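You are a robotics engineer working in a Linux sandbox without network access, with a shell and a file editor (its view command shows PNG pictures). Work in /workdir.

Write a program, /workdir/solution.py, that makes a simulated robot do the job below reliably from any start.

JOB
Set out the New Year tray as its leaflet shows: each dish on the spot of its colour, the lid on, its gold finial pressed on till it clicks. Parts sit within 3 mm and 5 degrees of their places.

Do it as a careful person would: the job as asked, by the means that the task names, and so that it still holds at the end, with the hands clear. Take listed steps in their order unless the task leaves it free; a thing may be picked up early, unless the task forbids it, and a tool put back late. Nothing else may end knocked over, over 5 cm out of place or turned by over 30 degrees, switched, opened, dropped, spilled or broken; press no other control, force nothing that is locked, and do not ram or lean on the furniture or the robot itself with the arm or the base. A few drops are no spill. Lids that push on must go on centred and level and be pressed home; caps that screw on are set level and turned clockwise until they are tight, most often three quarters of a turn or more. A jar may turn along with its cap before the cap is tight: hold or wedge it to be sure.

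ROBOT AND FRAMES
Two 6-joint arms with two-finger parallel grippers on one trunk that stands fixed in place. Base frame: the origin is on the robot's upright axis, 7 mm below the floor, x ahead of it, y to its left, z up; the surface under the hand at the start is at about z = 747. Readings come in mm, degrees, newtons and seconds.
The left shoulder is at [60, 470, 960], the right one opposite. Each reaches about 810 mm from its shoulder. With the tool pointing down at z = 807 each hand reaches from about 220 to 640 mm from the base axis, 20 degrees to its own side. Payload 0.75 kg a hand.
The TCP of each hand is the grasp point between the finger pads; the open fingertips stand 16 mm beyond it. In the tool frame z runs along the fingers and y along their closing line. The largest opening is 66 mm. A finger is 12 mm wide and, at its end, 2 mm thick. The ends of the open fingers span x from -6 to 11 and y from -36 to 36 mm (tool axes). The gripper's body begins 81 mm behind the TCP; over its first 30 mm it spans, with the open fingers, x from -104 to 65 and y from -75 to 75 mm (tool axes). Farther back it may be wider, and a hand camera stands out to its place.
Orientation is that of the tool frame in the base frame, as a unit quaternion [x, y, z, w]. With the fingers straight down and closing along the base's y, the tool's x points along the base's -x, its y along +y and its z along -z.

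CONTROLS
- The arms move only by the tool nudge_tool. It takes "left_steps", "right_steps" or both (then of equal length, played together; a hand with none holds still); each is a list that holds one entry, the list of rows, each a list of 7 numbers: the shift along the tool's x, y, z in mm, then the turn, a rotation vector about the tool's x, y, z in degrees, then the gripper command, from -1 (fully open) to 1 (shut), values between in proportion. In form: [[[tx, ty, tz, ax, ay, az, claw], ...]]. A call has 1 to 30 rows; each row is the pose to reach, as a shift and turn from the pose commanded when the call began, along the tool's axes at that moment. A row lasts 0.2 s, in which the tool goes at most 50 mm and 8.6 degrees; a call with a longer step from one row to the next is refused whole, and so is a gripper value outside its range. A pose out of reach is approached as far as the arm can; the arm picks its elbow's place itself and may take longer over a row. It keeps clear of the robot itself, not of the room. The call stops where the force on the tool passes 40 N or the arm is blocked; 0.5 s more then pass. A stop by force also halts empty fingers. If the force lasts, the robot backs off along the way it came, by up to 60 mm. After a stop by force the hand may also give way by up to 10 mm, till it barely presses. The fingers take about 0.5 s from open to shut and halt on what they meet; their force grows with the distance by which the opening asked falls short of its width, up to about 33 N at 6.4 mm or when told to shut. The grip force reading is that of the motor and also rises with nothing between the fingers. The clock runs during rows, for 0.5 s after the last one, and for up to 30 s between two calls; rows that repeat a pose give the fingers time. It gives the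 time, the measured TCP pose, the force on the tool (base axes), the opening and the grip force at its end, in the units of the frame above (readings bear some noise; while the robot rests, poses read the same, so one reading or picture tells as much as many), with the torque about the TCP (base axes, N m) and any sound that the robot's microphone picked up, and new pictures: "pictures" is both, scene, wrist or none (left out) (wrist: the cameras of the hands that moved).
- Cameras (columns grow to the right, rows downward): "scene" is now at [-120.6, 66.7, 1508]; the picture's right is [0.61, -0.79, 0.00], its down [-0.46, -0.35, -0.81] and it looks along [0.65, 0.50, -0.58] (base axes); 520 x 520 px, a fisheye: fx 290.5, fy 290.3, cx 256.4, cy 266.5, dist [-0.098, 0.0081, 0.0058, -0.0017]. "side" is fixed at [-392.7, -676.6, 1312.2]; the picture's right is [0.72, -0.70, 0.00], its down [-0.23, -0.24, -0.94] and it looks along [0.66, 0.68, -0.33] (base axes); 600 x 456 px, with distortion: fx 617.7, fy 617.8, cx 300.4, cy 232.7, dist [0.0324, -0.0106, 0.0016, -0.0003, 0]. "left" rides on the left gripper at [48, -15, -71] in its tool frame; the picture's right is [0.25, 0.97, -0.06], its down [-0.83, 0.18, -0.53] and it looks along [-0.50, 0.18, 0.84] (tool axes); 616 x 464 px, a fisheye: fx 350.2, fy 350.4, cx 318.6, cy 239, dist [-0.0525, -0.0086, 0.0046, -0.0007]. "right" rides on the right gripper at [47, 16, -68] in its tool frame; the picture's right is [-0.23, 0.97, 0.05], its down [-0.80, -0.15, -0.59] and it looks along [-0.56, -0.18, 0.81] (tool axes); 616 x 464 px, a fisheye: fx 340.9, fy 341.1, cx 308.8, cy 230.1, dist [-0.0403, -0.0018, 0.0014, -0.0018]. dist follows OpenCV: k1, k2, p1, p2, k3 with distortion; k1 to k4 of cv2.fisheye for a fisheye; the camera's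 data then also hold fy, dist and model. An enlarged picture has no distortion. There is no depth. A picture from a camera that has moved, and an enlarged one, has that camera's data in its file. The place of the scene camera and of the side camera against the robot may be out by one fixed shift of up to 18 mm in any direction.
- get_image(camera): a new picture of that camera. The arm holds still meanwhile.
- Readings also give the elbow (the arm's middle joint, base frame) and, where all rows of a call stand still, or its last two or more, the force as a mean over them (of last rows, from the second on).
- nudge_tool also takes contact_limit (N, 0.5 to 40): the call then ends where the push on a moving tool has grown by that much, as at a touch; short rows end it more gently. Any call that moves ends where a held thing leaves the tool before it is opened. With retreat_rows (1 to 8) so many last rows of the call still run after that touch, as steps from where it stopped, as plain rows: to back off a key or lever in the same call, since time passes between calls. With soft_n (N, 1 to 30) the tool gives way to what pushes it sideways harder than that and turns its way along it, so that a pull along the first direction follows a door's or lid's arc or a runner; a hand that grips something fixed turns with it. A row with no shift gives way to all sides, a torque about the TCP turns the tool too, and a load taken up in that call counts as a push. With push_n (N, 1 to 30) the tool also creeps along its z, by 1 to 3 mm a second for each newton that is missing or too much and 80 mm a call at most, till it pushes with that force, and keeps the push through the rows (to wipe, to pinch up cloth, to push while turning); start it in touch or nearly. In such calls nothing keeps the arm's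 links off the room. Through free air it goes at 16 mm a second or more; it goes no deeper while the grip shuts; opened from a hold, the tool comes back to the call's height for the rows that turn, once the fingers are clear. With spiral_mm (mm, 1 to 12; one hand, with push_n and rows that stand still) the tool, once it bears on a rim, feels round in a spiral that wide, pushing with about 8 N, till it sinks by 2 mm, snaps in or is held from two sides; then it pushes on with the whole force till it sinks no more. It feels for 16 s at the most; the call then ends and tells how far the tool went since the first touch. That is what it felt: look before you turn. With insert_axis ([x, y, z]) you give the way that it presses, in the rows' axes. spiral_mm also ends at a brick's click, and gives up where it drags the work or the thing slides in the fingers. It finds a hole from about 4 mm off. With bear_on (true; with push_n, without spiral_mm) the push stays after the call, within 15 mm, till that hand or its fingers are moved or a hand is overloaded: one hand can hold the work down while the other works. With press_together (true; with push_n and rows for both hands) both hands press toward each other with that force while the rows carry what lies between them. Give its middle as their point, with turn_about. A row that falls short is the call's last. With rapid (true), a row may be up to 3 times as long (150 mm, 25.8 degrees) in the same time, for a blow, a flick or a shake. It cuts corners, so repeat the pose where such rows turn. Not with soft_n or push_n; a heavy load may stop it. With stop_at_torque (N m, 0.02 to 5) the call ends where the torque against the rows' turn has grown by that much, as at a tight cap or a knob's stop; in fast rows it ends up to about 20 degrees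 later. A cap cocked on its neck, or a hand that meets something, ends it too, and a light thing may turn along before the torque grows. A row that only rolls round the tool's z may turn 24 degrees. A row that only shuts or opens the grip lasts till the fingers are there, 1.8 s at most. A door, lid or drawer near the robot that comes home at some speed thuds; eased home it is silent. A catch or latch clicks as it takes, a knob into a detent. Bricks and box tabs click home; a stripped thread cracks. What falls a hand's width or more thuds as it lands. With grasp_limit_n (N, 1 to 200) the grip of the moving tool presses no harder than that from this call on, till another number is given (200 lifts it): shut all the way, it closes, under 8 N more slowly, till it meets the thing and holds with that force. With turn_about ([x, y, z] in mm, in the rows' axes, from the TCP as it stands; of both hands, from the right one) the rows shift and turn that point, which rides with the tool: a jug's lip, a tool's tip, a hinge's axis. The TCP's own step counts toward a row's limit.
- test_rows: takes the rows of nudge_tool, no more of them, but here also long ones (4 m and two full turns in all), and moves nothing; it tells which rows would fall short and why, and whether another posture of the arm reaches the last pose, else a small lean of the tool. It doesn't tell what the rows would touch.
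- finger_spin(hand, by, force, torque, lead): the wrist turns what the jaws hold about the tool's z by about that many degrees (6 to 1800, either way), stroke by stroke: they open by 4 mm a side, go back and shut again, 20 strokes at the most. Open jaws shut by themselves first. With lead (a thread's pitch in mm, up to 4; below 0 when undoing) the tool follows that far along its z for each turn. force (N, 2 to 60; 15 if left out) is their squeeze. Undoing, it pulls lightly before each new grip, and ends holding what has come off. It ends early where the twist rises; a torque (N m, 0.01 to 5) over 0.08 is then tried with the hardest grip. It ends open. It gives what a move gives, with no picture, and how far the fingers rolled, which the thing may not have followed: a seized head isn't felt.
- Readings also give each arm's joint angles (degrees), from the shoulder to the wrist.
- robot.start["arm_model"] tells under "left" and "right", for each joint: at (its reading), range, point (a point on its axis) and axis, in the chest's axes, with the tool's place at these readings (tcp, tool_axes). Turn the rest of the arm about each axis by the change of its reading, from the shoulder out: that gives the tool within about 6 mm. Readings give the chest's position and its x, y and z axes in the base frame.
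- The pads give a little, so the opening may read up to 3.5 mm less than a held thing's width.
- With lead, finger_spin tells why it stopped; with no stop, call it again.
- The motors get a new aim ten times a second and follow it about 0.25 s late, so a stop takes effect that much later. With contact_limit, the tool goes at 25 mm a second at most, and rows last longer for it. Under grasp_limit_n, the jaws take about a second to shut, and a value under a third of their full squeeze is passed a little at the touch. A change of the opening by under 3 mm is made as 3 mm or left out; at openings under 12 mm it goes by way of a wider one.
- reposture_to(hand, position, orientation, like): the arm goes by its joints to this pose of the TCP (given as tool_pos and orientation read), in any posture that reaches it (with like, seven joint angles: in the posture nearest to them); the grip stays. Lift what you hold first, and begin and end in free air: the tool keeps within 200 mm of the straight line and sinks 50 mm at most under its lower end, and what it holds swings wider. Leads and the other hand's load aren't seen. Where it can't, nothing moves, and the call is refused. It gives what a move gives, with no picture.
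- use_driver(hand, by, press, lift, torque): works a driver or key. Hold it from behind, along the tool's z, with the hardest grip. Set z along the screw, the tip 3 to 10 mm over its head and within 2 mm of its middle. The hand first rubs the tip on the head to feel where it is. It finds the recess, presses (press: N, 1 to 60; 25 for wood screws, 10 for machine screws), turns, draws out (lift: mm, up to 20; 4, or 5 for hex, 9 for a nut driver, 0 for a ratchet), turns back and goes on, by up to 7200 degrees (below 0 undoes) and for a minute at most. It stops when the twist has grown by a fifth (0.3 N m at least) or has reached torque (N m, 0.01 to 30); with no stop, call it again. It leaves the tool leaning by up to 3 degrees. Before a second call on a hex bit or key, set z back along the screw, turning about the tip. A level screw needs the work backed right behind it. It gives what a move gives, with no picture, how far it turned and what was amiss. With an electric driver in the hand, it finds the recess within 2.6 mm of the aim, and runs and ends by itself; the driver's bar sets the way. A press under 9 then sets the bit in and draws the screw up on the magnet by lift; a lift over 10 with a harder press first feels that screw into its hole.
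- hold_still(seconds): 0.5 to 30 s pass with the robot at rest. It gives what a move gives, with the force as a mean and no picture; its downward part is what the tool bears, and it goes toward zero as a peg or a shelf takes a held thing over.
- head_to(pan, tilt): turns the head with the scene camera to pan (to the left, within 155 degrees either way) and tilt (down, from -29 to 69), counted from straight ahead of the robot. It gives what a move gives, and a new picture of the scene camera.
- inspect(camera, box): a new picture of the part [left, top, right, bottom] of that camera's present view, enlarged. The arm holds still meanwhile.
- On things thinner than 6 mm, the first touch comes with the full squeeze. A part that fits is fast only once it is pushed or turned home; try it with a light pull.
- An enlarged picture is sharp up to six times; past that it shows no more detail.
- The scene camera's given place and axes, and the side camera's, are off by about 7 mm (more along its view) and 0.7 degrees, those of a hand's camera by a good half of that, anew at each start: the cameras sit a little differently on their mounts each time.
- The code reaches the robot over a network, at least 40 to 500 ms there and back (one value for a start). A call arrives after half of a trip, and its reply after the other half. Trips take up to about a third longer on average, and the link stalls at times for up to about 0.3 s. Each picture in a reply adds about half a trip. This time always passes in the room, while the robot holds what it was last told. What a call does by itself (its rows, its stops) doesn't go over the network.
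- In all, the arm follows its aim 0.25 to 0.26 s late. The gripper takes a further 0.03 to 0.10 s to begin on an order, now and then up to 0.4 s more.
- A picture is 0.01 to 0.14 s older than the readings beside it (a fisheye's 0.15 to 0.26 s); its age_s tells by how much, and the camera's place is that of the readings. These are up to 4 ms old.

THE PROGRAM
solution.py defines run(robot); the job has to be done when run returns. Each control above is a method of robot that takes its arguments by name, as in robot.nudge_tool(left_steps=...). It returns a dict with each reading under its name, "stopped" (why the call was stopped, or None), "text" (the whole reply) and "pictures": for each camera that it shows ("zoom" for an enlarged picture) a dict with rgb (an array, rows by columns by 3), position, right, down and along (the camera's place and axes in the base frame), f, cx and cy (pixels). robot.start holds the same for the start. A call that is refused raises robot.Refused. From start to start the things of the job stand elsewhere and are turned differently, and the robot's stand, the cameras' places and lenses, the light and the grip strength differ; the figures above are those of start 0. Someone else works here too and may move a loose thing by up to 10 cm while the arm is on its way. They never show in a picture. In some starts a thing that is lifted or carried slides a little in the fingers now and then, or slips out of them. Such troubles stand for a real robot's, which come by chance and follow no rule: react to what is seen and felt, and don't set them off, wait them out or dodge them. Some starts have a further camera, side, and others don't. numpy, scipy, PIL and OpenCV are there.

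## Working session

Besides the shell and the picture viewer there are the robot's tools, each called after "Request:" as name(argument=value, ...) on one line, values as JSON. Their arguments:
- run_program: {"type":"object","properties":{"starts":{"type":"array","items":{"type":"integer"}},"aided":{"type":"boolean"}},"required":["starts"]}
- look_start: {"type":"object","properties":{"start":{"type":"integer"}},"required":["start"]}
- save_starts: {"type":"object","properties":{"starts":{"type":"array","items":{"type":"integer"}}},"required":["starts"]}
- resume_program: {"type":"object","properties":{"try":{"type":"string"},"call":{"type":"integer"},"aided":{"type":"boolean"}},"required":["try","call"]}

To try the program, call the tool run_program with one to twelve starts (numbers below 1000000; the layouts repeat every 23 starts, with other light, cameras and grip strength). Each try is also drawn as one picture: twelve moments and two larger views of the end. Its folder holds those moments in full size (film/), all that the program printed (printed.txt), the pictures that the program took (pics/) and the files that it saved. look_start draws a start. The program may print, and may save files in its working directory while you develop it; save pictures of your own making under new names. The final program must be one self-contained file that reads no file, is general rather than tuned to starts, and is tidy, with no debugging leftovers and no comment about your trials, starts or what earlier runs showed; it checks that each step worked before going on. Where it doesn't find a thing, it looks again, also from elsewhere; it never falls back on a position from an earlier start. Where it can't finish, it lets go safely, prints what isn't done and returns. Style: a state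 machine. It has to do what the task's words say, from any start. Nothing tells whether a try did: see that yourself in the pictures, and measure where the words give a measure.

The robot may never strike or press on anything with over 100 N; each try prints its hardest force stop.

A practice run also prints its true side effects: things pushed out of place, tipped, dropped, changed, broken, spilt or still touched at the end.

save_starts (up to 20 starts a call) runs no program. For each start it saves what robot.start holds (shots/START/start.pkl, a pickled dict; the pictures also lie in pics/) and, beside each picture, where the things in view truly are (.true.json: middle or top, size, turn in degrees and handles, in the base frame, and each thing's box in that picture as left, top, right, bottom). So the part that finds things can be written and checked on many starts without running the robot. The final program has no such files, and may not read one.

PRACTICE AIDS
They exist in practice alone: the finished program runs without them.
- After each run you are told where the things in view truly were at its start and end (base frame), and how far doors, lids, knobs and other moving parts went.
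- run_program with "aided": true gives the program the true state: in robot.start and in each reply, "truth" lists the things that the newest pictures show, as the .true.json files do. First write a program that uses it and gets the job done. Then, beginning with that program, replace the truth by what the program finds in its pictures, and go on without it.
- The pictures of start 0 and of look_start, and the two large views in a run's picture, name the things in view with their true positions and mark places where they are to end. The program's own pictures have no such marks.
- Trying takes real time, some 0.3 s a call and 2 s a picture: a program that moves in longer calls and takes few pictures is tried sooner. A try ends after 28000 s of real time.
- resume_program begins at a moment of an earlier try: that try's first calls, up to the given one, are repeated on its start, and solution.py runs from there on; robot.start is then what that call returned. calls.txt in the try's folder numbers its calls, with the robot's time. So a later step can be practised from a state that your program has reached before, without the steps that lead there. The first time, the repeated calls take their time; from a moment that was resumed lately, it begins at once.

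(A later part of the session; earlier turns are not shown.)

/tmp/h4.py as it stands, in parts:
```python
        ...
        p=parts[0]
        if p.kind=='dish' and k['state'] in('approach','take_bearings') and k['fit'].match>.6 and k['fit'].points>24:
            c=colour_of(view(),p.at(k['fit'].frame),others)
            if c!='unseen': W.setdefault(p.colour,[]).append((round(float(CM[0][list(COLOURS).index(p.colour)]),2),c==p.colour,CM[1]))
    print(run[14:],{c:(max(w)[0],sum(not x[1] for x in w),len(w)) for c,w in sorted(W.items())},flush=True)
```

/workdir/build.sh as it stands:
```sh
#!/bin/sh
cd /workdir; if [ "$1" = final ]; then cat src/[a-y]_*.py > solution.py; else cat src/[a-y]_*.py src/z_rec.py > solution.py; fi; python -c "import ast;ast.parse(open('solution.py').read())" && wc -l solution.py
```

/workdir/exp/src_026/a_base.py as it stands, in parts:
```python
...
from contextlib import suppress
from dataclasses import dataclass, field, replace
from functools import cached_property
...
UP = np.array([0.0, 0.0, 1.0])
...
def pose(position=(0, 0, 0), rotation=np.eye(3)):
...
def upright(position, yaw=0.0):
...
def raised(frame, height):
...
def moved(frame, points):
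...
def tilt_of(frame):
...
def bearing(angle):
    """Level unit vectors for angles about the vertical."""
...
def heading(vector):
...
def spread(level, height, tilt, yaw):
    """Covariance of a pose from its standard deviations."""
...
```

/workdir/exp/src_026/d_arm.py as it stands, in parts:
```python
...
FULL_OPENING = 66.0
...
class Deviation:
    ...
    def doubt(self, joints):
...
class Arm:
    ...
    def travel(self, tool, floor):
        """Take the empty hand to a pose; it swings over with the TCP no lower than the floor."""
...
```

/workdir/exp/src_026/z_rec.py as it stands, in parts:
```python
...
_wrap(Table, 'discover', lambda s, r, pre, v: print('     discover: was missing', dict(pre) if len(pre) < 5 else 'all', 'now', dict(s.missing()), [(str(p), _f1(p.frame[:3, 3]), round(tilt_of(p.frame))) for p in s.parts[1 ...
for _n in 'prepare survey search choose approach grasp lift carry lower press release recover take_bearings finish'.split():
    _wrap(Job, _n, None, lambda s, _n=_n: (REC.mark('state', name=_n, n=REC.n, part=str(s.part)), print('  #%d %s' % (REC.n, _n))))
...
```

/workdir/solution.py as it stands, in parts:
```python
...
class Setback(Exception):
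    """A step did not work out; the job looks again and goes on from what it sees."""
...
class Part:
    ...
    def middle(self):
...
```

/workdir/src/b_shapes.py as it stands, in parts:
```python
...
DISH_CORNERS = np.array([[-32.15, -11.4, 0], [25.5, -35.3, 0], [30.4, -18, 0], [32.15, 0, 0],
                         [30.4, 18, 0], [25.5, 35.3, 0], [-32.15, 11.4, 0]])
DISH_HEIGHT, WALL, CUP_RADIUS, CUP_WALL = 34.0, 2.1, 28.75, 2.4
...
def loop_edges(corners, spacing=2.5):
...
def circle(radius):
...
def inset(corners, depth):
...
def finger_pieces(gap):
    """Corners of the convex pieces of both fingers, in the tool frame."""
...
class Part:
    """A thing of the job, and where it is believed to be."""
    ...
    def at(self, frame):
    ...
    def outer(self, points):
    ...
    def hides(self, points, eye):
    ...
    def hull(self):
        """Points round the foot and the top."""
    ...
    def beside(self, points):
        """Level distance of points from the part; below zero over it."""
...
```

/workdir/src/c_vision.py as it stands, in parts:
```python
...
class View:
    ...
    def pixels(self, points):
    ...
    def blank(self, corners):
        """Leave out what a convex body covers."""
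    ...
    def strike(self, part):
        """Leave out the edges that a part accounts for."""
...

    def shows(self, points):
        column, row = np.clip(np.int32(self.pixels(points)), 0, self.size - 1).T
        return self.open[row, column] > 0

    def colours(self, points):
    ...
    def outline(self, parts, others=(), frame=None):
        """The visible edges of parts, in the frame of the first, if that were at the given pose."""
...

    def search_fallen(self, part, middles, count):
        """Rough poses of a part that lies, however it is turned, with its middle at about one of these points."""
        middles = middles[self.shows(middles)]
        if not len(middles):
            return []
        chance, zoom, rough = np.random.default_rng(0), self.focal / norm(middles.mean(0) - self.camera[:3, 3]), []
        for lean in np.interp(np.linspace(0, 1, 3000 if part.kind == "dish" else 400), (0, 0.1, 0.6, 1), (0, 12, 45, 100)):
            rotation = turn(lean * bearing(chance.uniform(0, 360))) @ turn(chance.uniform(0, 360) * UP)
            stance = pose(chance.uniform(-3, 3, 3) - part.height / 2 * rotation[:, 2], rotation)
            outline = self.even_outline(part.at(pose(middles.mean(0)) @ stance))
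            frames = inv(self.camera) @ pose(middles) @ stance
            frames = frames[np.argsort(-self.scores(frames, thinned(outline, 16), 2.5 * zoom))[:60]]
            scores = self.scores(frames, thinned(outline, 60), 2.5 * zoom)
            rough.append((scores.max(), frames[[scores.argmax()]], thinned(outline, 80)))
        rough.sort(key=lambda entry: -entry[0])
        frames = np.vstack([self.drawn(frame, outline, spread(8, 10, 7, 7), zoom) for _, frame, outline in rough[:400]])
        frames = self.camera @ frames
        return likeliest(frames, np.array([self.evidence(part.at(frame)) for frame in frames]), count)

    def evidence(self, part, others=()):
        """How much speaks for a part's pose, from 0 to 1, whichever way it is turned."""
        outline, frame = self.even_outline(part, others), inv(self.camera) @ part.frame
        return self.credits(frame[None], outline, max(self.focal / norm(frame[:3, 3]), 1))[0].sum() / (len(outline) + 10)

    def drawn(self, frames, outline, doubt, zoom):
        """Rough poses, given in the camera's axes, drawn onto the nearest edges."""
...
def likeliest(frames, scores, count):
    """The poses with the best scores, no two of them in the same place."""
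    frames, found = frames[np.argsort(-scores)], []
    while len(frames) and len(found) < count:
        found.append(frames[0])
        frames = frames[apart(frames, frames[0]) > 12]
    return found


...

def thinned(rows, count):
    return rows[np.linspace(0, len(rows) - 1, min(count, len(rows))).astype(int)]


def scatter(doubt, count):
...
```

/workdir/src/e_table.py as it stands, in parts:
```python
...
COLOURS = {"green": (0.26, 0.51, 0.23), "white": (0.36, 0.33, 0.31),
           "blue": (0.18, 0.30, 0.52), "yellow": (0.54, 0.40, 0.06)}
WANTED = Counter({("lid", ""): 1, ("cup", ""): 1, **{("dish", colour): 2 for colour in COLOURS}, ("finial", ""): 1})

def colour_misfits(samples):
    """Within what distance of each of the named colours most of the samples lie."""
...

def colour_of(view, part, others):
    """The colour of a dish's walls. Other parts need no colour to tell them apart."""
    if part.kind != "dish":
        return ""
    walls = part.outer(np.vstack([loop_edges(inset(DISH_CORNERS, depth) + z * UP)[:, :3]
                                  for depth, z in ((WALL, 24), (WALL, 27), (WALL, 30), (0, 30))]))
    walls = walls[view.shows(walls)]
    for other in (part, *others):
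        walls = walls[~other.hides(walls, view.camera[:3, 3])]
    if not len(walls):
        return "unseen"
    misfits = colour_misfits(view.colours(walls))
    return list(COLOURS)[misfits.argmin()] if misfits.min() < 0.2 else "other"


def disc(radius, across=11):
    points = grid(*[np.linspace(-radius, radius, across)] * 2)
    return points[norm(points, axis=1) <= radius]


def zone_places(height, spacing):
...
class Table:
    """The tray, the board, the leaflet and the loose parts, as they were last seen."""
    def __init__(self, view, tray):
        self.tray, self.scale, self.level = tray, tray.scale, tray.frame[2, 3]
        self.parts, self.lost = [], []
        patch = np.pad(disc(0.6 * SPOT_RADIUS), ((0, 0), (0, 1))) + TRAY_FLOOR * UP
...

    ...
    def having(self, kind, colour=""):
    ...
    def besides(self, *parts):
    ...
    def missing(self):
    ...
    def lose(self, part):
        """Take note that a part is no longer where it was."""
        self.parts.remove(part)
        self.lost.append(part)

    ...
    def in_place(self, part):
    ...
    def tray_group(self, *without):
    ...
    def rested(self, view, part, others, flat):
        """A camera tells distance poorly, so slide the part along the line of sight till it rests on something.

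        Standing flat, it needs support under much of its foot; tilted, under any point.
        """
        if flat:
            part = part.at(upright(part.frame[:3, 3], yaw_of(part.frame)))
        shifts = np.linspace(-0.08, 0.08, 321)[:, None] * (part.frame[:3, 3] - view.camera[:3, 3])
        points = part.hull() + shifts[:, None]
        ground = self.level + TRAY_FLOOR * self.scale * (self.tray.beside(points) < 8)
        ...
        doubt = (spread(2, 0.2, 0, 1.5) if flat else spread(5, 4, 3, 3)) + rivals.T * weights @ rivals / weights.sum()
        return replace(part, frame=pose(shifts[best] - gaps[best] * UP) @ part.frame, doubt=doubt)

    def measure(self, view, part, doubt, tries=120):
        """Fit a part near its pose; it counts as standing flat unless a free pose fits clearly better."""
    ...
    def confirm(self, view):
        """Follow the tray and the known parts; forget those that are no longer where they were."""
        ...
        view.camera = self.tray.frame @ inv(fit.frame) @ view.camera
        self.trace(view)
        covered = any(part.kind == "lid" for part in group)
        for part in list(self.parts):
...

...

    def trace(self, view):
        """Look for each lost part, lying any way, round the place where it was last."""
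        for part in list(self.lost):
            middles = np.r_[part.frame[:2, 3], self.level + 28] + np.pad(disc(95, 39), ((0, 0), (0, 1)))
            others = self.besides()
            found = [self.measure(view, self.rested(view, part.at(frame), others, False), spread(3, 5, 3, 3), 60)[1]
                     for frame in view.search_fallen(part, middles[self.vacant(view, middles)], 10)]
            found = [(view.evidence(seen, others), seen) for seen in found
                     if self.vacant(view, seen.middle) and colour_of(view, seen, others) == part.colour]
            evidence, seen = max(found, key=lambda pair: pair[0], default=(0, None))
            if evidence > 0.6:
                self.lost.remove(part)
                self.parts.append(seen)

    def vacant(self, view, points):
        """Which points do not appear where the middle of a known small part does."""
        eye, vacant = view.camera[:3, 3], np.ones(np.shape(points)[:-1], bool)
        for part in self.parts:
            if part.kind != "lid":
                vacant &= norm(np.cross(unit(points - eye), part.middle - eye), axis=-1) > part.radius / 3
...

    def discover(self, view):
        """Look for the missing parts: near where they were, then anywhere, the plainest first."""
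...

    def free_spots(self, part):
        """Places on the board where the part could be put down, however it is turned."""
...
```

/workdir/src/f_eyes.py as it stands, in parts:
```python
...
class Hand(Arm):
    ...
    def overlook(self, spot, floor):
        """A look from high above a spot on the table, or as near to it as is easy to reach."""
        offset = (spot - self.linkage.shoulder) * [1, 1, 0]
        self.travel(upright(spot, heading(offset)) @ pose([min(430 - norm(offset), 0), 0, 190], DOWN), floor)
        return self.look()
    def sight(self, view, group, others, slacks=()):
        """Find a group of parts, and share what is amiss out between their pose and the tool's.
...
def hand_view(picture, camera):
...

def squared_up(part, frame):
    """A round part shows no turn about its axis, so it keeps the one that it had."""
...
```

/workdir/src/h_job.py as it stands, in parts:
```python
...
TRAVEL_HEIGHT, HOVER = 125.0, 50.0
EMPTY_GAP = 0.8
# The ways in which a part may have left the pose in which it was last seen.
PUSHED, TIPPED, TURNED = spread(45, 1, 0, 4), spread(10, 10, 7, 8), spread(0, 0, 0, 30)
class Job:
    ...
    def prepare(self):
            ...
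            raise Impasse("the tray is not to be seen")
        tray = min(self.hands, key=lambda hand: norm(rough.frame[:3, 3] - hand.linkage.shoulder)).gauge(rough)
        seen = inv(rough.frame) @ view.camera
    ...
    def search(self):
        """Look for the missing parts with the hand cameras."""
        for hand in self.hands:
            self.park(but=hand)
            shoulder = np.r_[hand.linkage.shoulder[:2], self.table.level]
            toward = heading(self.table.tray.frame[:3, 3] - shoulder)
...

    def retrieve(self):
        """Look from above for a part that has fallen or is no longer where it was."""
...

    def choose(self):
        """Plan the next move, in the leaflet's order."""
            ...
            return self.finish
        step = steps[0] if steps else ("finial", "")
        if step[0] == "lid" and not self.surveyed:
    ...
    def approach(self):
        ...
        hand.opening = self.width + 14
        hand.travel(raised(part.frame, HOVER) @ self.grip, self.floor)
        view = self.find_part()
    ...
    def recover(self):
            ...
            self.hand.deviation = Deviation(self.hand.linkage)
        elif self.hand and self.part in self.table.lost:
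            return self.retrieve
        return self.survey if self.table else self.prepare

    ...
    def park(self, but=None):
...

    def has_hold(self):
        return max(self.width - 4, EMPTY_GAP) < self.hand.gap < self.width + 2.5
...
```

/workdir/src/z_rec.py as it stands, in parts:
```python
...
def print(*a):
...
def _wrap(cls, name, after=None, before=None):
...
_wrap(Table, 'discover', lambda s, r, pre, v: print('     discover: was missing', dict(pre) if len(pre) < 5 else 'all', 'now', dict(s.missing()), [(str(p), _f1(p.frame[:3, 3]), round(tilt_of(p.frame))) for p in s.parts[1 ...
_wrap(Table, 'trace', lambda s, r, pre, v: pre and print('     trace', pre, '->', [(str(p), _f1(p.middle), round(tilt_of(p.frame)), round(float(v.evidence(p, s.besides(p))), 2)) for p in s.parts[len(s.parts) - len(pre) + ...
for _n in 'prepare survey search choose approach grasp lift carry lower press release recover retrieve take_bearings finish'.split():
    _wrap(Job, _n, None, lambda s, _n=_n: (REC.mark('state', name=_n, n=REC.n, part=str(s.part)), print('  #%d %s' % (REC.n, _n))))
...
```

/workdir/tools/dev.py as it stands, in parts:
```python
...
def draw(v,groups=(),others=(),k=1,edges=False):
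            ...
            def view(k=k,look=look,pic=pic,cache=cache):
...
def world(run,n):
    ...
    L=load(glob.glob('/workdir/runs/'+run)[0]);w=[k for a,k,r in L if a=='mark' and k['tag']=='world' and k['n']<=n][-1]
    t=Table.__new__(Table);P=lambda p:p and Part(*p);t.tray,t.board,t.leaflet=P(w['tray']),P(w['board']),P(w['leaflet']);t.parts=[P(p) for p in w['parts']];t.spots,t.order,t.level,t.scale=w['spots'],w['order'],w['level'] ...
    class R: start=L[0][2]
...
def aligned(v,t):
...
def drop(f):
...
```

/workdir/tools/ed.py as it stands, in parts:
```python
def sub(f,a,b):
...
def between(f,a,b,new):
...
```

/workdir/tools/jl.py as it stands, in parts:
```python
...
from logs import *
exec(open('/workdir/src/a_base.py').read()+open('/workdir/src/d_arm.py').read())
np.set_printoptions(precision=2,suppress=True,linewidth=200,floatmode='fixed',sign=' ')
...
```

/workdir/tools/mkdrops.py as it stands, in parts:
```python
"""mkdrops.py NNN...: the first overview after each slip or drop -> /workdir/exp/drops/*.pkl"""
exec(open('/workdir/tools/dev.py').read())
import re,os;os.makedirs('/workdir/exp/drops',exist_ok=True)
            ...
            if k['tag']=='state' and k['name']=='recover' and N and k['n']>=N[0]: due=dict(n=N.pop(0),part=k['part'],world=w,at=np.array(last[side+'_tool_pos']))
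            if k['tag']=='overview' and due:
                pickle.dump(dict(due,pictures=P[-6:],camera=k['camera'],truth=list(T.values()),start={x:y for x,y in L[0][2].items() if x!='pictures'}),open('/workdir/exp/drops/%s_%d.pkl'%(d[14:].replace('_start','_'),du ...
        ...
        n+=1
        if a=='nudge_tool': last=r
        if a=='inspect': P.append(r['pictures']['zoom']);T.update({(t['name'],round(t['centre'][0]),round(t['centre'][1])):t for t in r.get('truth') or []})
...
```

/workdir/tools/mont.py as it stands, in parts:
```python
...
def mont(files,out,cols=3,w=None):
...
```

View /tmp/a.png

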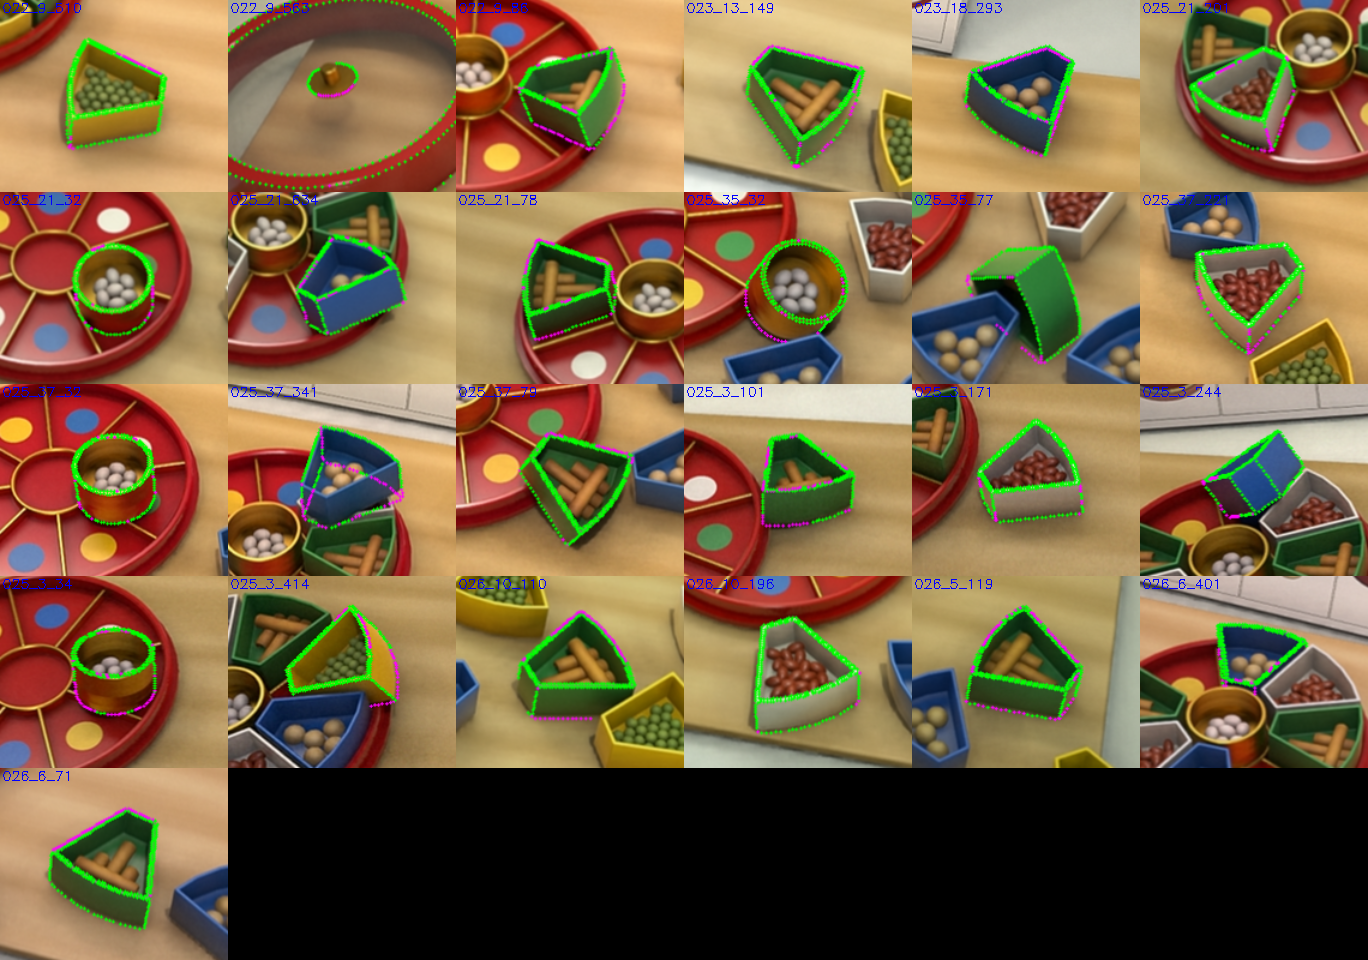

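```bash
cd /workdir && export OMP_NUM_THREADS=1 OPENBLAS_NUM_THREADS=1 && python - <<'E'
s=open('tools/mkdrops.py').read()
s=s.replace("            if k['tag']=='overview' and due:","            if k['tag']=='look' and due and 'look' not in due: due.update(look=k,hand_picture=pic['pictures'][k['side']])\n            if k['tag']=='overview' and due:").replace("        if a=='nudge_tool': last=r","        if a=='get_image': pic=r\n        if a=='nudge_tool': last=r")
open('tools/mkdrops.py','w').write(s)
open('tools/dev.py','a').write('''def drop_hand(D):
    k=D['look'];v=hand_view(D['hand_picture'],k['mount'])
    for p in finger_pieces(k['gap']): v.blank(p)
    v.camera=k['tool']@k['mount'];return v
''')
exec(open('tools/ed.py').read())
sub('c_vision.py','def search_fallen(self, part, middles, count)','def search_fallen(self, part, middles)')
between('c_vision.py','        frames = np.vstack([self.drawn(frame','    def evidence','''        return [self.camera @ self.drawn(frame, outline, spread(8, 10, 7, 7), zoom)[0] for _, frame, outline in rough[:500]]

''')
between('e_table.py','    def trace(self','    def discover(self','''    def trace(self, view):
        """Look for each lost part, lying any way, round the place where it was last."""
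        for lost in list(self.lost):
            others, twins = self.besides(), self.having(lost.kind, lost.colour)

            def evidence(part, hiding=()):
                known = any(norm(view.pixels(part.middle) - view.pixels(twin.middle)) < 15 for twin in twins)
                return 0 if known or colour_of(view, part, hiding) != lost.colour else view.evidence(part, hiding)

            middles = np.r_[lost.frame[:2, 3], self.level + 35] + np.pad(disc(95, 39), ((0, 0), (0, 1)))
            frames = view.search_fallen(lost, middles)
            found = [self.measure(view, self.rested(view, lost.at(frame), others, False), spread(3, 5, 3, 3), 60)[1]
                     for frame in likeliest(frames, [evidence(lost.at(frame)) for frame in frames], 6)]
            best = max(found, key=lambda part: evidence(part, others), default=None)
            if best and evidence(best, others) > 0.6:
                self.lost.remove(lost)
                self.parts.append(best)

''')
sub('c_vision.py','frames, found = frames[np.argsort(-scores)], []','frames, found = np.array(frames)[np.argsort(scores)[::-1]], []')
E
python tools/mkdrops.py 027; cat > /tmp/h2.py <<'E'
exec(open('/workdir/tools/dev.py').read())
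I=[];M=[]
_m=Table.measure
def meas(s,*a):
    r=_m(s,*a);M.append(r);return r
Table.measure=meas
for f in sorted(glob.glob('/workdir/exp/drops/'+sys.argv[1]+'*')):
    D,t,v,lost=drop(f)
    if sys.argv[2]=='hand': v=drop_hand(D)
    else: aligned(v,t)
    t0=time.time();T=D['true'] or dict(centre=D['at'],tilt='gone')
    c=T['centre']+D['off'];lost.frame=upright(D['at']);t.lost=[lost];M.clear();O=t.besides()
    t.trace(v);p=t.parts[-1];bad=bool(t.lost) or norm(p.middle-c)>9 or T['tilt']=='gone' or abs(tilt_of(p.frame)-T['tilt'])>6
    if not bad: print('%s %.0f e%.2f'%(lost.kind[0],norm(p.middle-c),v.evidence(p,O)),end='; ',flush=True);continue
    print('\n',f[19:-4],lost,'t',T['tilt'],'NONE' if t.lost else '%s t%.0f'%((p.middle-c).round(),tilt_of(p.frame)),'|',' '.join('m%.2f/e%.2f/%d/%s'%(a.match,v.evidence(b,O),norm(b.middle-c),colour_of(v,b,O)[:2]) for a,b in M[:4]),flush=True)
    im=draw(v,[[M[0][1] if t.lost else p]] if M else [],O);u=v.pixels(c);im=cv2.getRectSubPix(im,(276,220),tuple(map(float,u)));cv2.putText(im,f[19:-4],(2,12),0,.45,(255,0,0),1);I.append(im)
if I: mont(I,'/tmp/%s.png'%sys.argv[2],5,276)
E
python /tmp/h2.py 027 head > /tmp/o1 & python /tmp/h2.py 027 hand; wait; echo; echo HEAD; cat /tmp/o1
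```

```text
d 1 e0.78; 
 027_13_33 cup t 25 NONE | m0.72/e0.52/110/ m0.59/e0.46/96/ m0.62/e0.47/103/ m0.52/e0.34/127/

 027_13_443 yellow dish t 0 NONE | m0.70/e0.57/1/ye m0.71/e0.55/0/ye m0.55/e0.48/20/ye m0.72/e0.54/0/ye
l 1 e0.66; d 2 e0.77; 
 027_19_213 white dish t 7 NONE | m0.70/e0.51/43/un m0.49/e0.43/91/wh m0.52/e0.33/33/un m0.67/e0.41/43/wh

 027_19_609 lid t 14 NONE | m0.22/e0.21/101/ m0.33/e0.28/124/ m0.32/e0.23/104/ m0.20/e0.24/120/

 027_1_103 green dish t 0 [ 4. -3. -4.] t21 | m0.78/e0.78/8/gr m0.82/e0.83/6/gr m0.78/e0.76/7/gr m0.75/e0.53/9/gr
d 1 e0.78; 
 027_1_375 blue dish t 0 NONE | m0.61/e0.65/88/ot m0.72/e0.73/88/ot m0.58/e0.55/112/ot m0.43/e0.50/115/wh
c 4 e0.73; l 0 e0.64; f 2 e0.79; 
 027_21_32 cup t 0 NONE | m0.58/e0.55/90/ m0.75/e0.48/67/ m0.79/e0.55/82/ m0.71/e0.50/86/

 027_21_396 yellow dish t 0 NONE | m0.51/e0.44/70/gr m0.76/e0.68/74/gr m0.90/e0.88/70/wh m0.43/e0.49/85/wh

 027_21_79 green dish t 13 NONE | m0.47/e0.49/116/ot m0.56/e0.46/110/ot m0.44/e0.42/109/ot m0.52/e0.49/78/ot

 027_35_136 white dish t 0 NONE | m0.49/e0.47/125/wh m0.82/e0.60/91/gr m0.51/e0.41/113/wh m0.54/e0.44/113/wh

 027_35_414 lid t 16 NONE | m0.91/e0.60/0/ m0.91/e0.60/0/ m0.09/e0.12/49/ m0.31/e0.27/120/

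 027_35_469 finial t 180 [186. 290. 745.] t81 | m0.75/e0.49/835/ m0.68/e0.62/821/ m0.90/e0.63/821/ m0.69/e0.56/809/
d 1 e0.90; 
 027_37_32 cup t 10 [ -1.  64. -11.] t7 | m0.80/e0.80/3/ m0.83/e0.80/65/ m0.81/e0.81/64/ m0.64/e0.65/15/

 027_37_355 blue dish t 23 NONE | m0.76/e0.54/1/bl m0.50/e0.34/16/un m0.41/e0.43/16/bl m0.41/e0.40/65/ye
d 2 e0.86; d 1 e0.75; l 1 e0.62; 
 027_3_59 green dish t 0 NONE | m0.20/e0.18/99/wh m0.44/e0.25/57/wh m0.41/e0.35/105/wh m0.24/e0.22/104/wh

 027_7_146 white dish t 0 NONE | m0.64/e0.48/84/ot m0.36/e0.33/83/wh m0.45/e0.40/94/wh m0.31/e0.29/108/ot

 027_7_257 blue dish t 90 NONE | m0.80/e0.45/117/gr m0.52/e0.40/168/ot m0.72/e0.47/126/ye m0.51/e0.43/173/wh

HEAD
d 2 e0.87; c 1 e0.73; d 1 e0.91; l 1 e0.87; d 1 e0.75; 
 027_19_213 white dish t 7 [ 10.   3. -10.] t0 | m0.72/e0.69/14/wh m0.70/e0.64/24/ot m0.55/e0.58/43/ot m0.72/e0.69/14/wh
l 2 e0.86; 
 027_1_103 green dish t 0 [ 6.  2. -9.] t0 | m0.84/e0.77/10/gr m0.82/e0.77/10/gr m0.72/e0.56/24/gr m0.44/e0.48/16/gr
d 1 e0.91; d 1 e0.78; 
 027_1_57 cup t 11 [ 7.  0. -9.] t10 | m0.84/e0.84/10/ m0.60/e0.47/68/ m0.60/e0.49/68/ m0.56/e0.57/4/
l 1 e0.91; f 2 e0.74; 
 027_21_32 cup t 0 [ 7.  1. -8.] t0 | m0.84/e0.81/10/ m0.85/e0.81/10/ m0.67/e0.50/83/ m0.83/e0.80/10/

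 027_21_396 yellow dish t 0 [ 13.   3. -17.] t0 | m0.82/e0.61/21/ye m0.61/e0.60/17/ye m0.51/e0.50/16/ye m0.74/e0.70/21/ot
d 2 e0.79; d 2 e0.85; l 1 e0.87; 
 027_35_469 finial t 180 NONE | m0.75/e0.18/824/ m0.57/e0.49/825/ m0.60/e0.15/849/ m0.68/e0.57/829/
d 2 e0.77; c 1 e0.75; 
 027_37_355 blue dish t 23 [-17.  -5.  18.] t25 | m0.74/e0.70/25/bl m0.72/e0.35/29/bl m0.56/e0.40/33/bl m0.60/e0.61/51/bl

 027_3_132 white dish t 0 [ 30.  14. -33.] t0 | m0.74/e0.68/48/wh m0.64/e0.61/46/wh m0.61/e0.60/44/wh m0.82/e0.56/34/wh
d 2 e0.78; l 1 e0.86; d 3 e0.73; d 2 e0.83; 
 027_7_257 blue dish t 90 NONE | m0.41/e0.42/23/wh m0.53/e0.52/103/wh m0.50/e0.46/116/wh m0.52/e0.51/145/gr
```

View /tmp/hand.png

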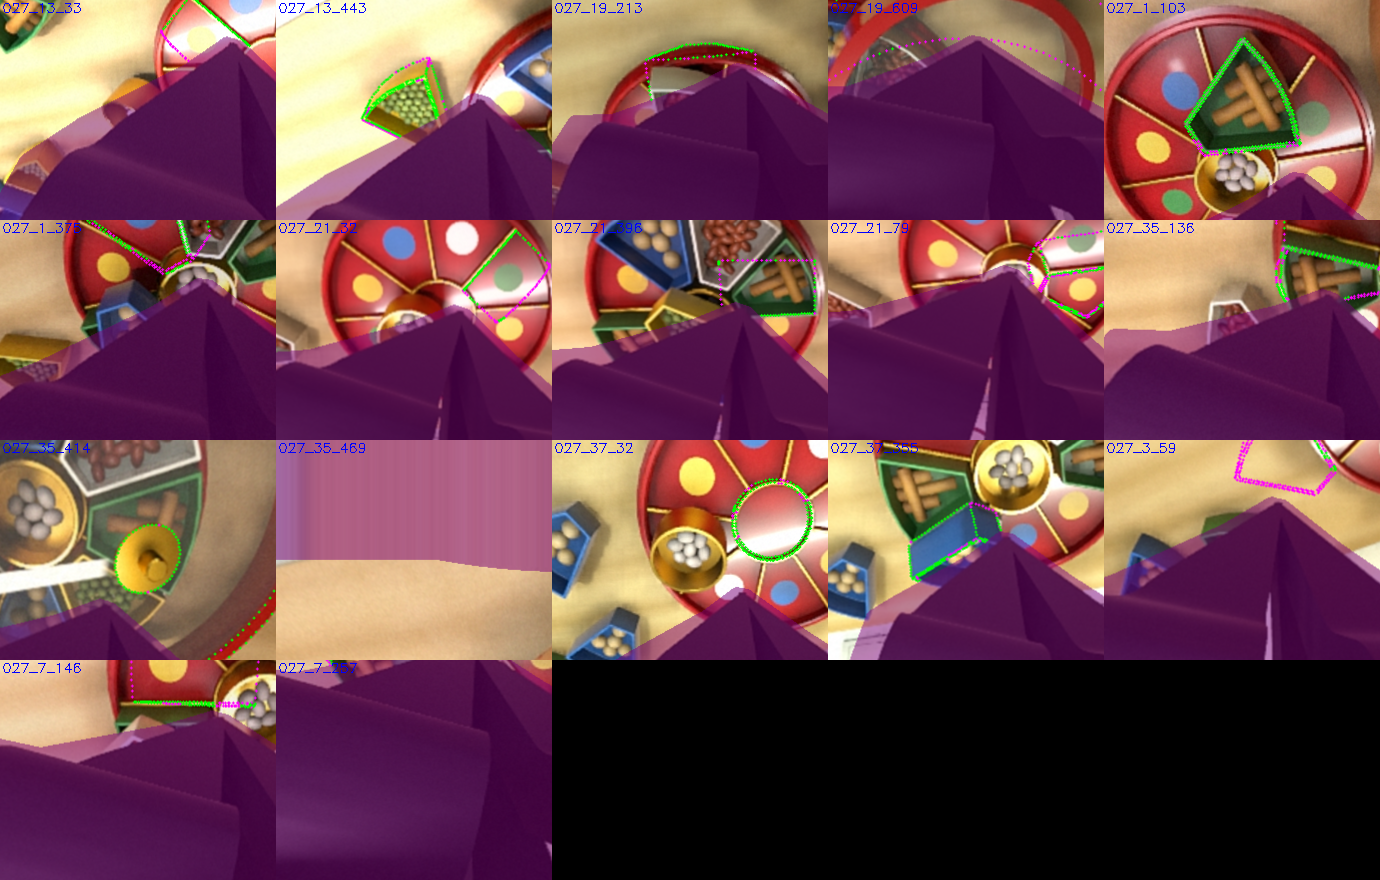

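```bash
cd /workdir && export OMP_NUM_THREADS=1 OPENBLAS_NUM_THREADS=1 && python - <<'E'
exec(open('tools/ed.py').read())
sub('a_base.py','from dataclasses','from copy import copy\nfrom dataclasses')
sub('c_vision.py','''    def shows(self, points):''','''    def without(self, parts):
        """A copy of the view, with the edges left out that these parts account for."""
        rest = copy(self)
        rest.open = self.open.copy()
        for part in parts:
            rest.strike(part)
        return rest

    def drift(self, part, frame):
        """How far another pose of a part lies from its own, across the line of sight."""
        pixels = self.pixels(part.at(squared_up(part, frame)).hull()) - self.pixels(part.hull())
        return norm(pixels, axis=1).max() * norm(part.middle - self.camera[:3, 3]) / self.focal

    def shows(self, points):''')
s=open('src/f_eyes.py').read();i=s.index('def squared_up');sq=s[i:];open('src/f_eyes.py','w').write(s[:i].rstrip()+'\n')
sub('c_vision.py','def thinned(',sq.rstrip()+'\n\n\ndef thinned(')
sub('e_table.py','self.parts, self.lost = [], []','self.parts, self.lost = [], {}')
sub('e_table.py','self.lost.append(part)','self.lost[part.kind, part.colour] = part')
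between('e_table.py','        self.trace(view)\n        covered','    def free_spots','''        covered = self.covered()
        for part in [part for part in self.parts if not (covered and part in group and part.kind in ("cup", "dish"))]:
            fit, seen = self.measure(view, part, part.doubt + spread(2, 1, 3, 2), 40)
            drift = view.drift(part, fit.frame)
            if fit.match < 0.55 or colour_of(view, part.at(fit.frame), self.besides(part)) != part.colour:
                self.lose(part)
            elif drift > 7 or (part in group and drift > 3 and not self.in_place(seen)):
                part.frame, part.doubt = seen.frame, seen.doubt
            elif part not in group:
                part.doubt = part.doubt + spread(drift / 3, 0, 0, drift / 3)
        return True

    def covered(self):
        """Whether the lid or a fallen part may hide what is in the tray."""
        above = [part for part in self.parts if part.kind == "lid" or not self.in_place(part)]
        return bool(self.missing().keys() & self.lost) or any(self.tray.beside(part.hull()).min() < -5 for part in above)

    def discover(self, view):
        """Look for the missing parts: upright anywhere, then lying any way where they were lost, then tilted anywhere."""
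        self.find_standing(view, [0], 0.74)
        for step in self.missing():
            if step in self.lost:
                self.find_fallen(view, self.lost[step])
        self.find_standing(view, [0, 16], 0.6)

    def find_standing(self, view, leans, least):
        view = view.without([self.leaflet, *self.besides()])
        for kind in ("lid", "cup", "dish", "finial"):
            model, count = Part(kind, np.eye(4), self.scale), [step[0] for step in self.missing().elements()].count(kind)
            found = [self.measure(view, model.at(frame), spread(3, 1, 1, 4) + lean * spread(1.5, 2, 2, 2), 30 + 20 * lean)
                     for lean in leans if count for frame in view.search(model, zone_places(self.level, 5), 2 * count + 3, lean)]
            for fit, part in sorted(found, key=lambda pair: -pair[0].match):
                part.colour = colour_of(view, part, self.besides())
                fresh = view.shows(moved(part.frame, view.outline([part])[:, :3])).mean() > 0.5
                if fit.match > least and fresh and tilt_of(part.frame) < 35 and self.missing()[kind, part.colour]:
                    self.parts.append(part)
                    view.strike(part)

    def find_fallen(self, view, lost):
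        others, twins = self.besides(), self.having(lost.kind, lost.colour)

        def evidence(part, hiding=()):
            known = any(norm(view.pixels(part.middle) - view.pixels(twin.middle)) < 25 for twin in twins)
            return 0 if known or colour_of(view, part, hiding) != lost.colour else view.evidence(part, hiding)

        frames = view.search_fallen(lost, np.r_[lost.frame[:2, 3], self.level + 35] + np.pad(disc(95, 39), ((0, 0), (0, 1))))
        found = [self.measure(view, self.rested(view, lost.at(frame), others, False), spread(3, 5, 3, 3), 60)[1]
                 for frame in likeliest(frames, [evidence(lost.at(frame)) for frame in frames], 6)]
        best = max(found, key=lambda part: evidence(part, others), default=None)
        if best and evidence(best, others) > (0.66 if lost.kind == "finial" else 0.58):
            ray = np.r_[best.middle - view.camera[:3, 3], 0, 0, 0]
            self.parts.append(replace(best, doubt=best.doubt + spread(1, 1, 3, 1) + 0.025 ** 2 * np.outer(ray, ray)))

''')
between('e_table.py','def colour_of(','def disc(','''def colour_of(view, part, others):
    """The colour of a dish's walls. The other parts have none to tell them apart, but the cup has to be golden."""
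    if part.kind not in WALLS:
        return ""
    walls = part.outer(WALLS[part.kind])
    walls = walls[view.shows(walls)]
    for other in (part, *others):
        walls = walls[~other.hides(walls, view.camera[:3, 3])]
    if len(walls) < 10:
        return "unseen"
    misfits = colour_misfits(view.colours(walls))
    colour = list(COLOURS)[misfits.argmin()] if misfits.min() < 0.2 else "other"
    return "" if (part.kind, colour) == ("cup", "yellow") else colour


''')
sub('e_table.py','WANTED = Counter(','''WALLS = {"dish": np.vstack([loop_edges(inset(DISH_CORNERS, depth) + z * UP)[:, :3]
                            for depth, z in ((WALL, 24), (WALL, 27), (WALL, 30), (0, 30))]),
         "cup": np.vstack([circle(CUP_RADIUS - CUP_WALL) + z * UP for z in (22, 26, 30)])}
WANTED = Counter(''')
between('h_job.py','    def retrieve(self):','    def choose(self):','')
sub('h_job.py','''        elif self.hand and self.part in self.table.lost:
            return self.retrieve
''','')
sub('h_job.py','hand.travel(raised(part.frame, HOVER) @ self.grip, self.floor)','hand.travel(raised(part.frame, HOVER + 2 * np.sqrt(part.doubt[2, 2])) @ self.grip, self.floor)')
between('h_job.py','''        for hand in self.hands:
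            self.park(but=hand)
            shoulder''','    def choose','''        table = self.table
        for hand in self.hands:
            self.park(but=hand)
            shoulder = np.r_[hand.linkage.shoulder[:2], table.level]
            toward = heading(table.tray.frame[:3, 3] - shoulder)
            last_places = [np.r_[table.lost[step].frame[:2, 3], table.level] for step in table.missing() if step in table.lost]
            sweep = [shoulder + 430 * bearing(azimuth) for azimuth in (toward - 40, toward - 10, min(toward + 30, 40))]
            for spot in [spot for spot in last_places if norm(spot - shoulder) < 700] + sweep:
                table.discover(hand.overlook(spot, self.floor))
                if not table.missing():
                    return self.choose
        return self.choose

''')
sub('f_eyes.py','''        self.travel(upright(spot, heading(offset)) @ pose([min(430''','''        self.opening = FULL_OPENING
        self.travel(upright(spot, heading(offset)) @ pose([min(470''')
sub('z_rec.py','recover retrieve take','recover take')
between('z_rec.py',"_wrap(Table, 'trace'","for _n in","_wrap(Table, 'find_fallen', lambda s, r, pre, v, lost: print('     trace', lost, '->', [(_f1(p.middle), round(tilt_of(p.frame)), round(float(v.evidence(p, s.besides(p))), 2)) for p in s.parts[pre:]]), lambda s, v, lost: len(s.parts))\n_wrap(Table, 'lose', lambda s, r, pre, p: print('     lost', p, _f1(p.middle)))\n")
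s=open('tools/dev.py').read().replace("t=Table.__new__(Table);","t=Table.__new__(Table);t.lost={};");open('tools/dev.py','w').write(s)
s=open('/tmp/h2.py').read().replace("t.lost=[lost];M.clear();O=t.besides()","t.parts.append(lost);t.lose(lost);n0=len(t.parts);t.confirm(v);gone=[str(p) for p in t.lost.values() if p is not lost];M.clear();O=t.besides()").replace("t.trace(v);p=t.parts[-1];","t.discover(v);t.lost=t.missing();p=(t.having(lost.kind,lost.colour) or t.parts)[-1];gone and print('LOST',gone);")
open('/tmp/h2.py','w').write(s)
s=open('/tmp/h4.py').read().replace("p.kind=='dish' and k['state'] in('approach','take_bearings')","p.kind=='cup' and k['state'] in('approach','grasp','take_bearings')").replace("list(COLOURS).index(p.colour)","3").replace("026*","02[2367]*").replace("flush=True","end=' '")
open('/tmp/h4.py','w').write(s)
E
python /tmp/h2.py 027 head > /tmp/o1 & python /tmp/h4.py; wait; echo; echo HEAD; cat /tmp/o1
```

```text
022_start1 {'': (0.12, 0, 4)} 022_start8 {'': (0.1, 0, 4)} 022_start9 {'': (0.09, 0, 4)} 023_start11 {'': (0.12, 0, 2)} 023_start12 {'': (0.11, 0, 3)} 023_start13 {'': (0.15, 0, 2)} 023_start14 {'': (0.09, 0, 2)} 023_start15 {'': (0.05, 0, 2)} 023_start16 {'': (0.13, 0, 2)} 023_start18 {'': (0.07, 0, 2)} 023_start20 {'': (0.09, 0, 2)} 026_start0 {'': (0.13, 0, 2)} 026_start10 {'': (0.1, 0, 4)} 026_start15 {'': (0.06, 0, 4)} 026_start17 {'': (0.07, 0, 2)} 026_start19 {} 026_start2 {'': (0.11, 0, 4)} 026_start21 {'': (0.09, 0, 2)} 026_start22 {'': (0.08, 0, 2)} 026_start4 {'': (0.08, 0, 4)} 026_start5 {'': (0.12, 0, 2)} 026_start6 {'': (0.09, 0, 2)} 026_start7 {'': (0.07, 0, 2)} 027_start1 {'': (0.19, 0, 6)} 027_start13 {'': (0.17, 0, 4)} 027_start19 {'': (0.11, 0, 4)} 027_start21 {'': (0.1, 0, 4)} 027_start3 {'': (0.06, 0, 2)} 027_start35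 {'': (0.1, 0, 2)} 027_start37 {'': (0.1, 0, 4)} 027_start7 {'': (0.08, 0, 2)} 
HEAD
d 2 e0.87; c 1 e0.73; d 1 e0.91; l 1 e0.87; d 1 e0.75; 
 027_19_213 white dish t 7 [ 10.   3. -10.] t0 | m0.41/e0.36/57/ot m0.64/e0.39/66/ot m0.34/e0.29/33/ot m0.35/e0.34/59/ot
l 2 e0.86; LOST ['lid']

 027_1_103 green dish t 0 [ 6.  2. -9.] t0 | m0.92/e0.91/205/ m0.91/e0.90/205/ m0.92/e0.91/205/ m0.92/e0.90/205/
d 1 e0.91; d 1 e0.78; 
 027_1_57 cup t 11 [ 7.  0. -9.] t10 | m0.60/e0.63/17/ m0.54/e0.46/62/ot m0.38/e0.34/18/ot m0.29/e0.27/68/ot
l 1 e0.91; f 2 e0.73; 
 027_21_32 cup t 0 [ 7.  1. -8.] t0 | m0.84/e0.80/10/ m0.34/e0.31/51/ot m0.84/e0.80/10/ m0.31/e0.26/95/ot

 027_21_396 yellow dish t 0 [ 13.   3. -17.] t0 | m0.45/e0.21/339/wh m0.38/e0.14/93/ot m0.37/e0.39/80/ot m0.34/e0.18/155/wh
d 2 e0.79; d 2 e0.84; l 1 e0.87; 
 027_35_469 finial t 180 NONE | m0.42/e0.19/919/ m0.46/e0.14/855/ m0.46/e0.15/855/ m0.35/e0.20/837/
d 2 e0.77; c 1 e0.75; 
 027_37_355 blue dish t 23 [-16.  -5.  18.] t25 | m0.45/e0.46/116/ot m0.48/e0.49/134/ot m0.37/e0.14/330/wh m0.39/e0.13/320/wh

 027_3_132 white dish t 0 [ 31.  12. -33.] t0 | m0.77/e0.69/47/wh m0.53/e0.53/54/wh m0.56/e0.54/132/ot m0.43/e0.44/106/ot
d 2 e0.77; l 1 e0.86; d 3 e0.73; d 1 e0.83; 
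 027_7_257 blue dish t 90 NONE | m0.49/e0.51/227/ot m0.36/e0.37/202/ot m0.35/e0.32/244/ot m0.35/e0.21/68/wh
```

```bash
cd /workdir && export OMP_NUM_THREADS=1 OPENBLAS_NUM_THREADS=1 && python - <<'E'
exec(open('tools/ed.py').read())
sub('e_table.py','''    colour = list(COLOURS)[misfits.argmin()] if misfits.min() < 0.2 else "other"
    return "" if (part.kind, colour) == ("cup", "yellow") else colour
''','''    if part.kind == "cup":
        return "" if misfits[list(COLOURS).index("yellow")] < 0.27 else "other"
    return list(COLOURS)[misfits.argmin()] if misfits.min() < 0.2 else "other"
''')
sub('e_table.py','''            ray = np.r_[best.middle - view.camera[:3, 3], 0, 0, 0]
            self.parts.append(replace(best, doubt=best.doubt + spread(1, 1, 3, 1) + 0.025 ** 2 * np.outer(ray, ray)))
''','''            self.parts.append(best)
''')
sub('e_table.py','''        shifts = np.linspace(-0.08, 0.08, 321)[:, None] * (part.frame[:3, 3] - view.camera[:3, 3])
''','''        ray = part.frame[:3, 3] - view.camera[:3, 3]
        shifts = np.linspace(-0.08, 0.08, 321)[:, None] * ray
''')
sub('e_table.py','''        return replace(part, frame=pose(shifts[best]''','''        if norm(ray) > 500 and self.tray.beside(points[best]).min() < -5:
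            doubt = doubt + spread(1, 1, 2, 1) + np.pad(np.outer(ray, ray), (0, 3)) / 40 ** 2
        return replace(part, frame=pose(shifts[best]''')
sub('e_table.py','''        Standing flat, it needs support under much of its foot; tilted, under any point.
''','''        Standing flat, it needs support under much of its foot; tilted, under any point. On the tray it may
        rest at many heights, so from afar its distance stays in doubt there.
''')
sub('h_job.py','''    def choose(self):
''','''    def verify(self):
        """Look from above at a part whose height the head camera could not tell."""
        table, part = self.table, self.part
        hand = self.hand = self.nearest_hand(table.tray)
        self.park(but=hand)
        view, group = hand.overlook(np.r_[part.middle[:2], table.level], self.floor), table.tray_group(part)
        hand.sight(view, group, table.besides(*group))
        if not hand.sight(view, [part], [], (TIPPED,)) or part.doubt[2, 2] > UNSURE_HEIGHT ** 2:
            table.lose(part)
            raise Setback(f"the {part} is not where it seemed to be")
        return self.choose

    def choose(self):
''')
sub('h_job.py','''        step = steps[0] if steps''','''        self.part = max(table.besides(), key=lambda part: part.doubt[2, 2])
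        if self.part.doubt[2, 2] > UNSURE_HEIGHT ** 2:
            return self.verify
        step = steps[0] if steps''')
sub('h_job.py','EMPTY_GAP = 0.8','EMPTY_GAP, UNSURE_HEIGHT = 0.8, 12.0')
sub('h_job.py','min(self.hands, key=lambda hand: norm(rough.frame[:3, 3] - hand.linkage.shoulder)).gauge','self.nearest_hand(rough).gauge')
sub('h_job.py','''    def has_hold(self):''','''    def nearest_hand(self, part):
        return min(self.hands, key=lambda hand: norm(part.middle - hand.linkage.shoulder))

    def has_hold(self):''')
sub('z_rec.py','recover take','recover verify take')
E
./build.sh; (echo "SEED=0; DROPS=dict(cup=.4,dish=.5,lid=1,finial=1); RANGE=(10,130)"; cat tools/inject.py) >> solution.py; rm -rf runs/022* runs/012*
```

```text
2118 solution.py
```

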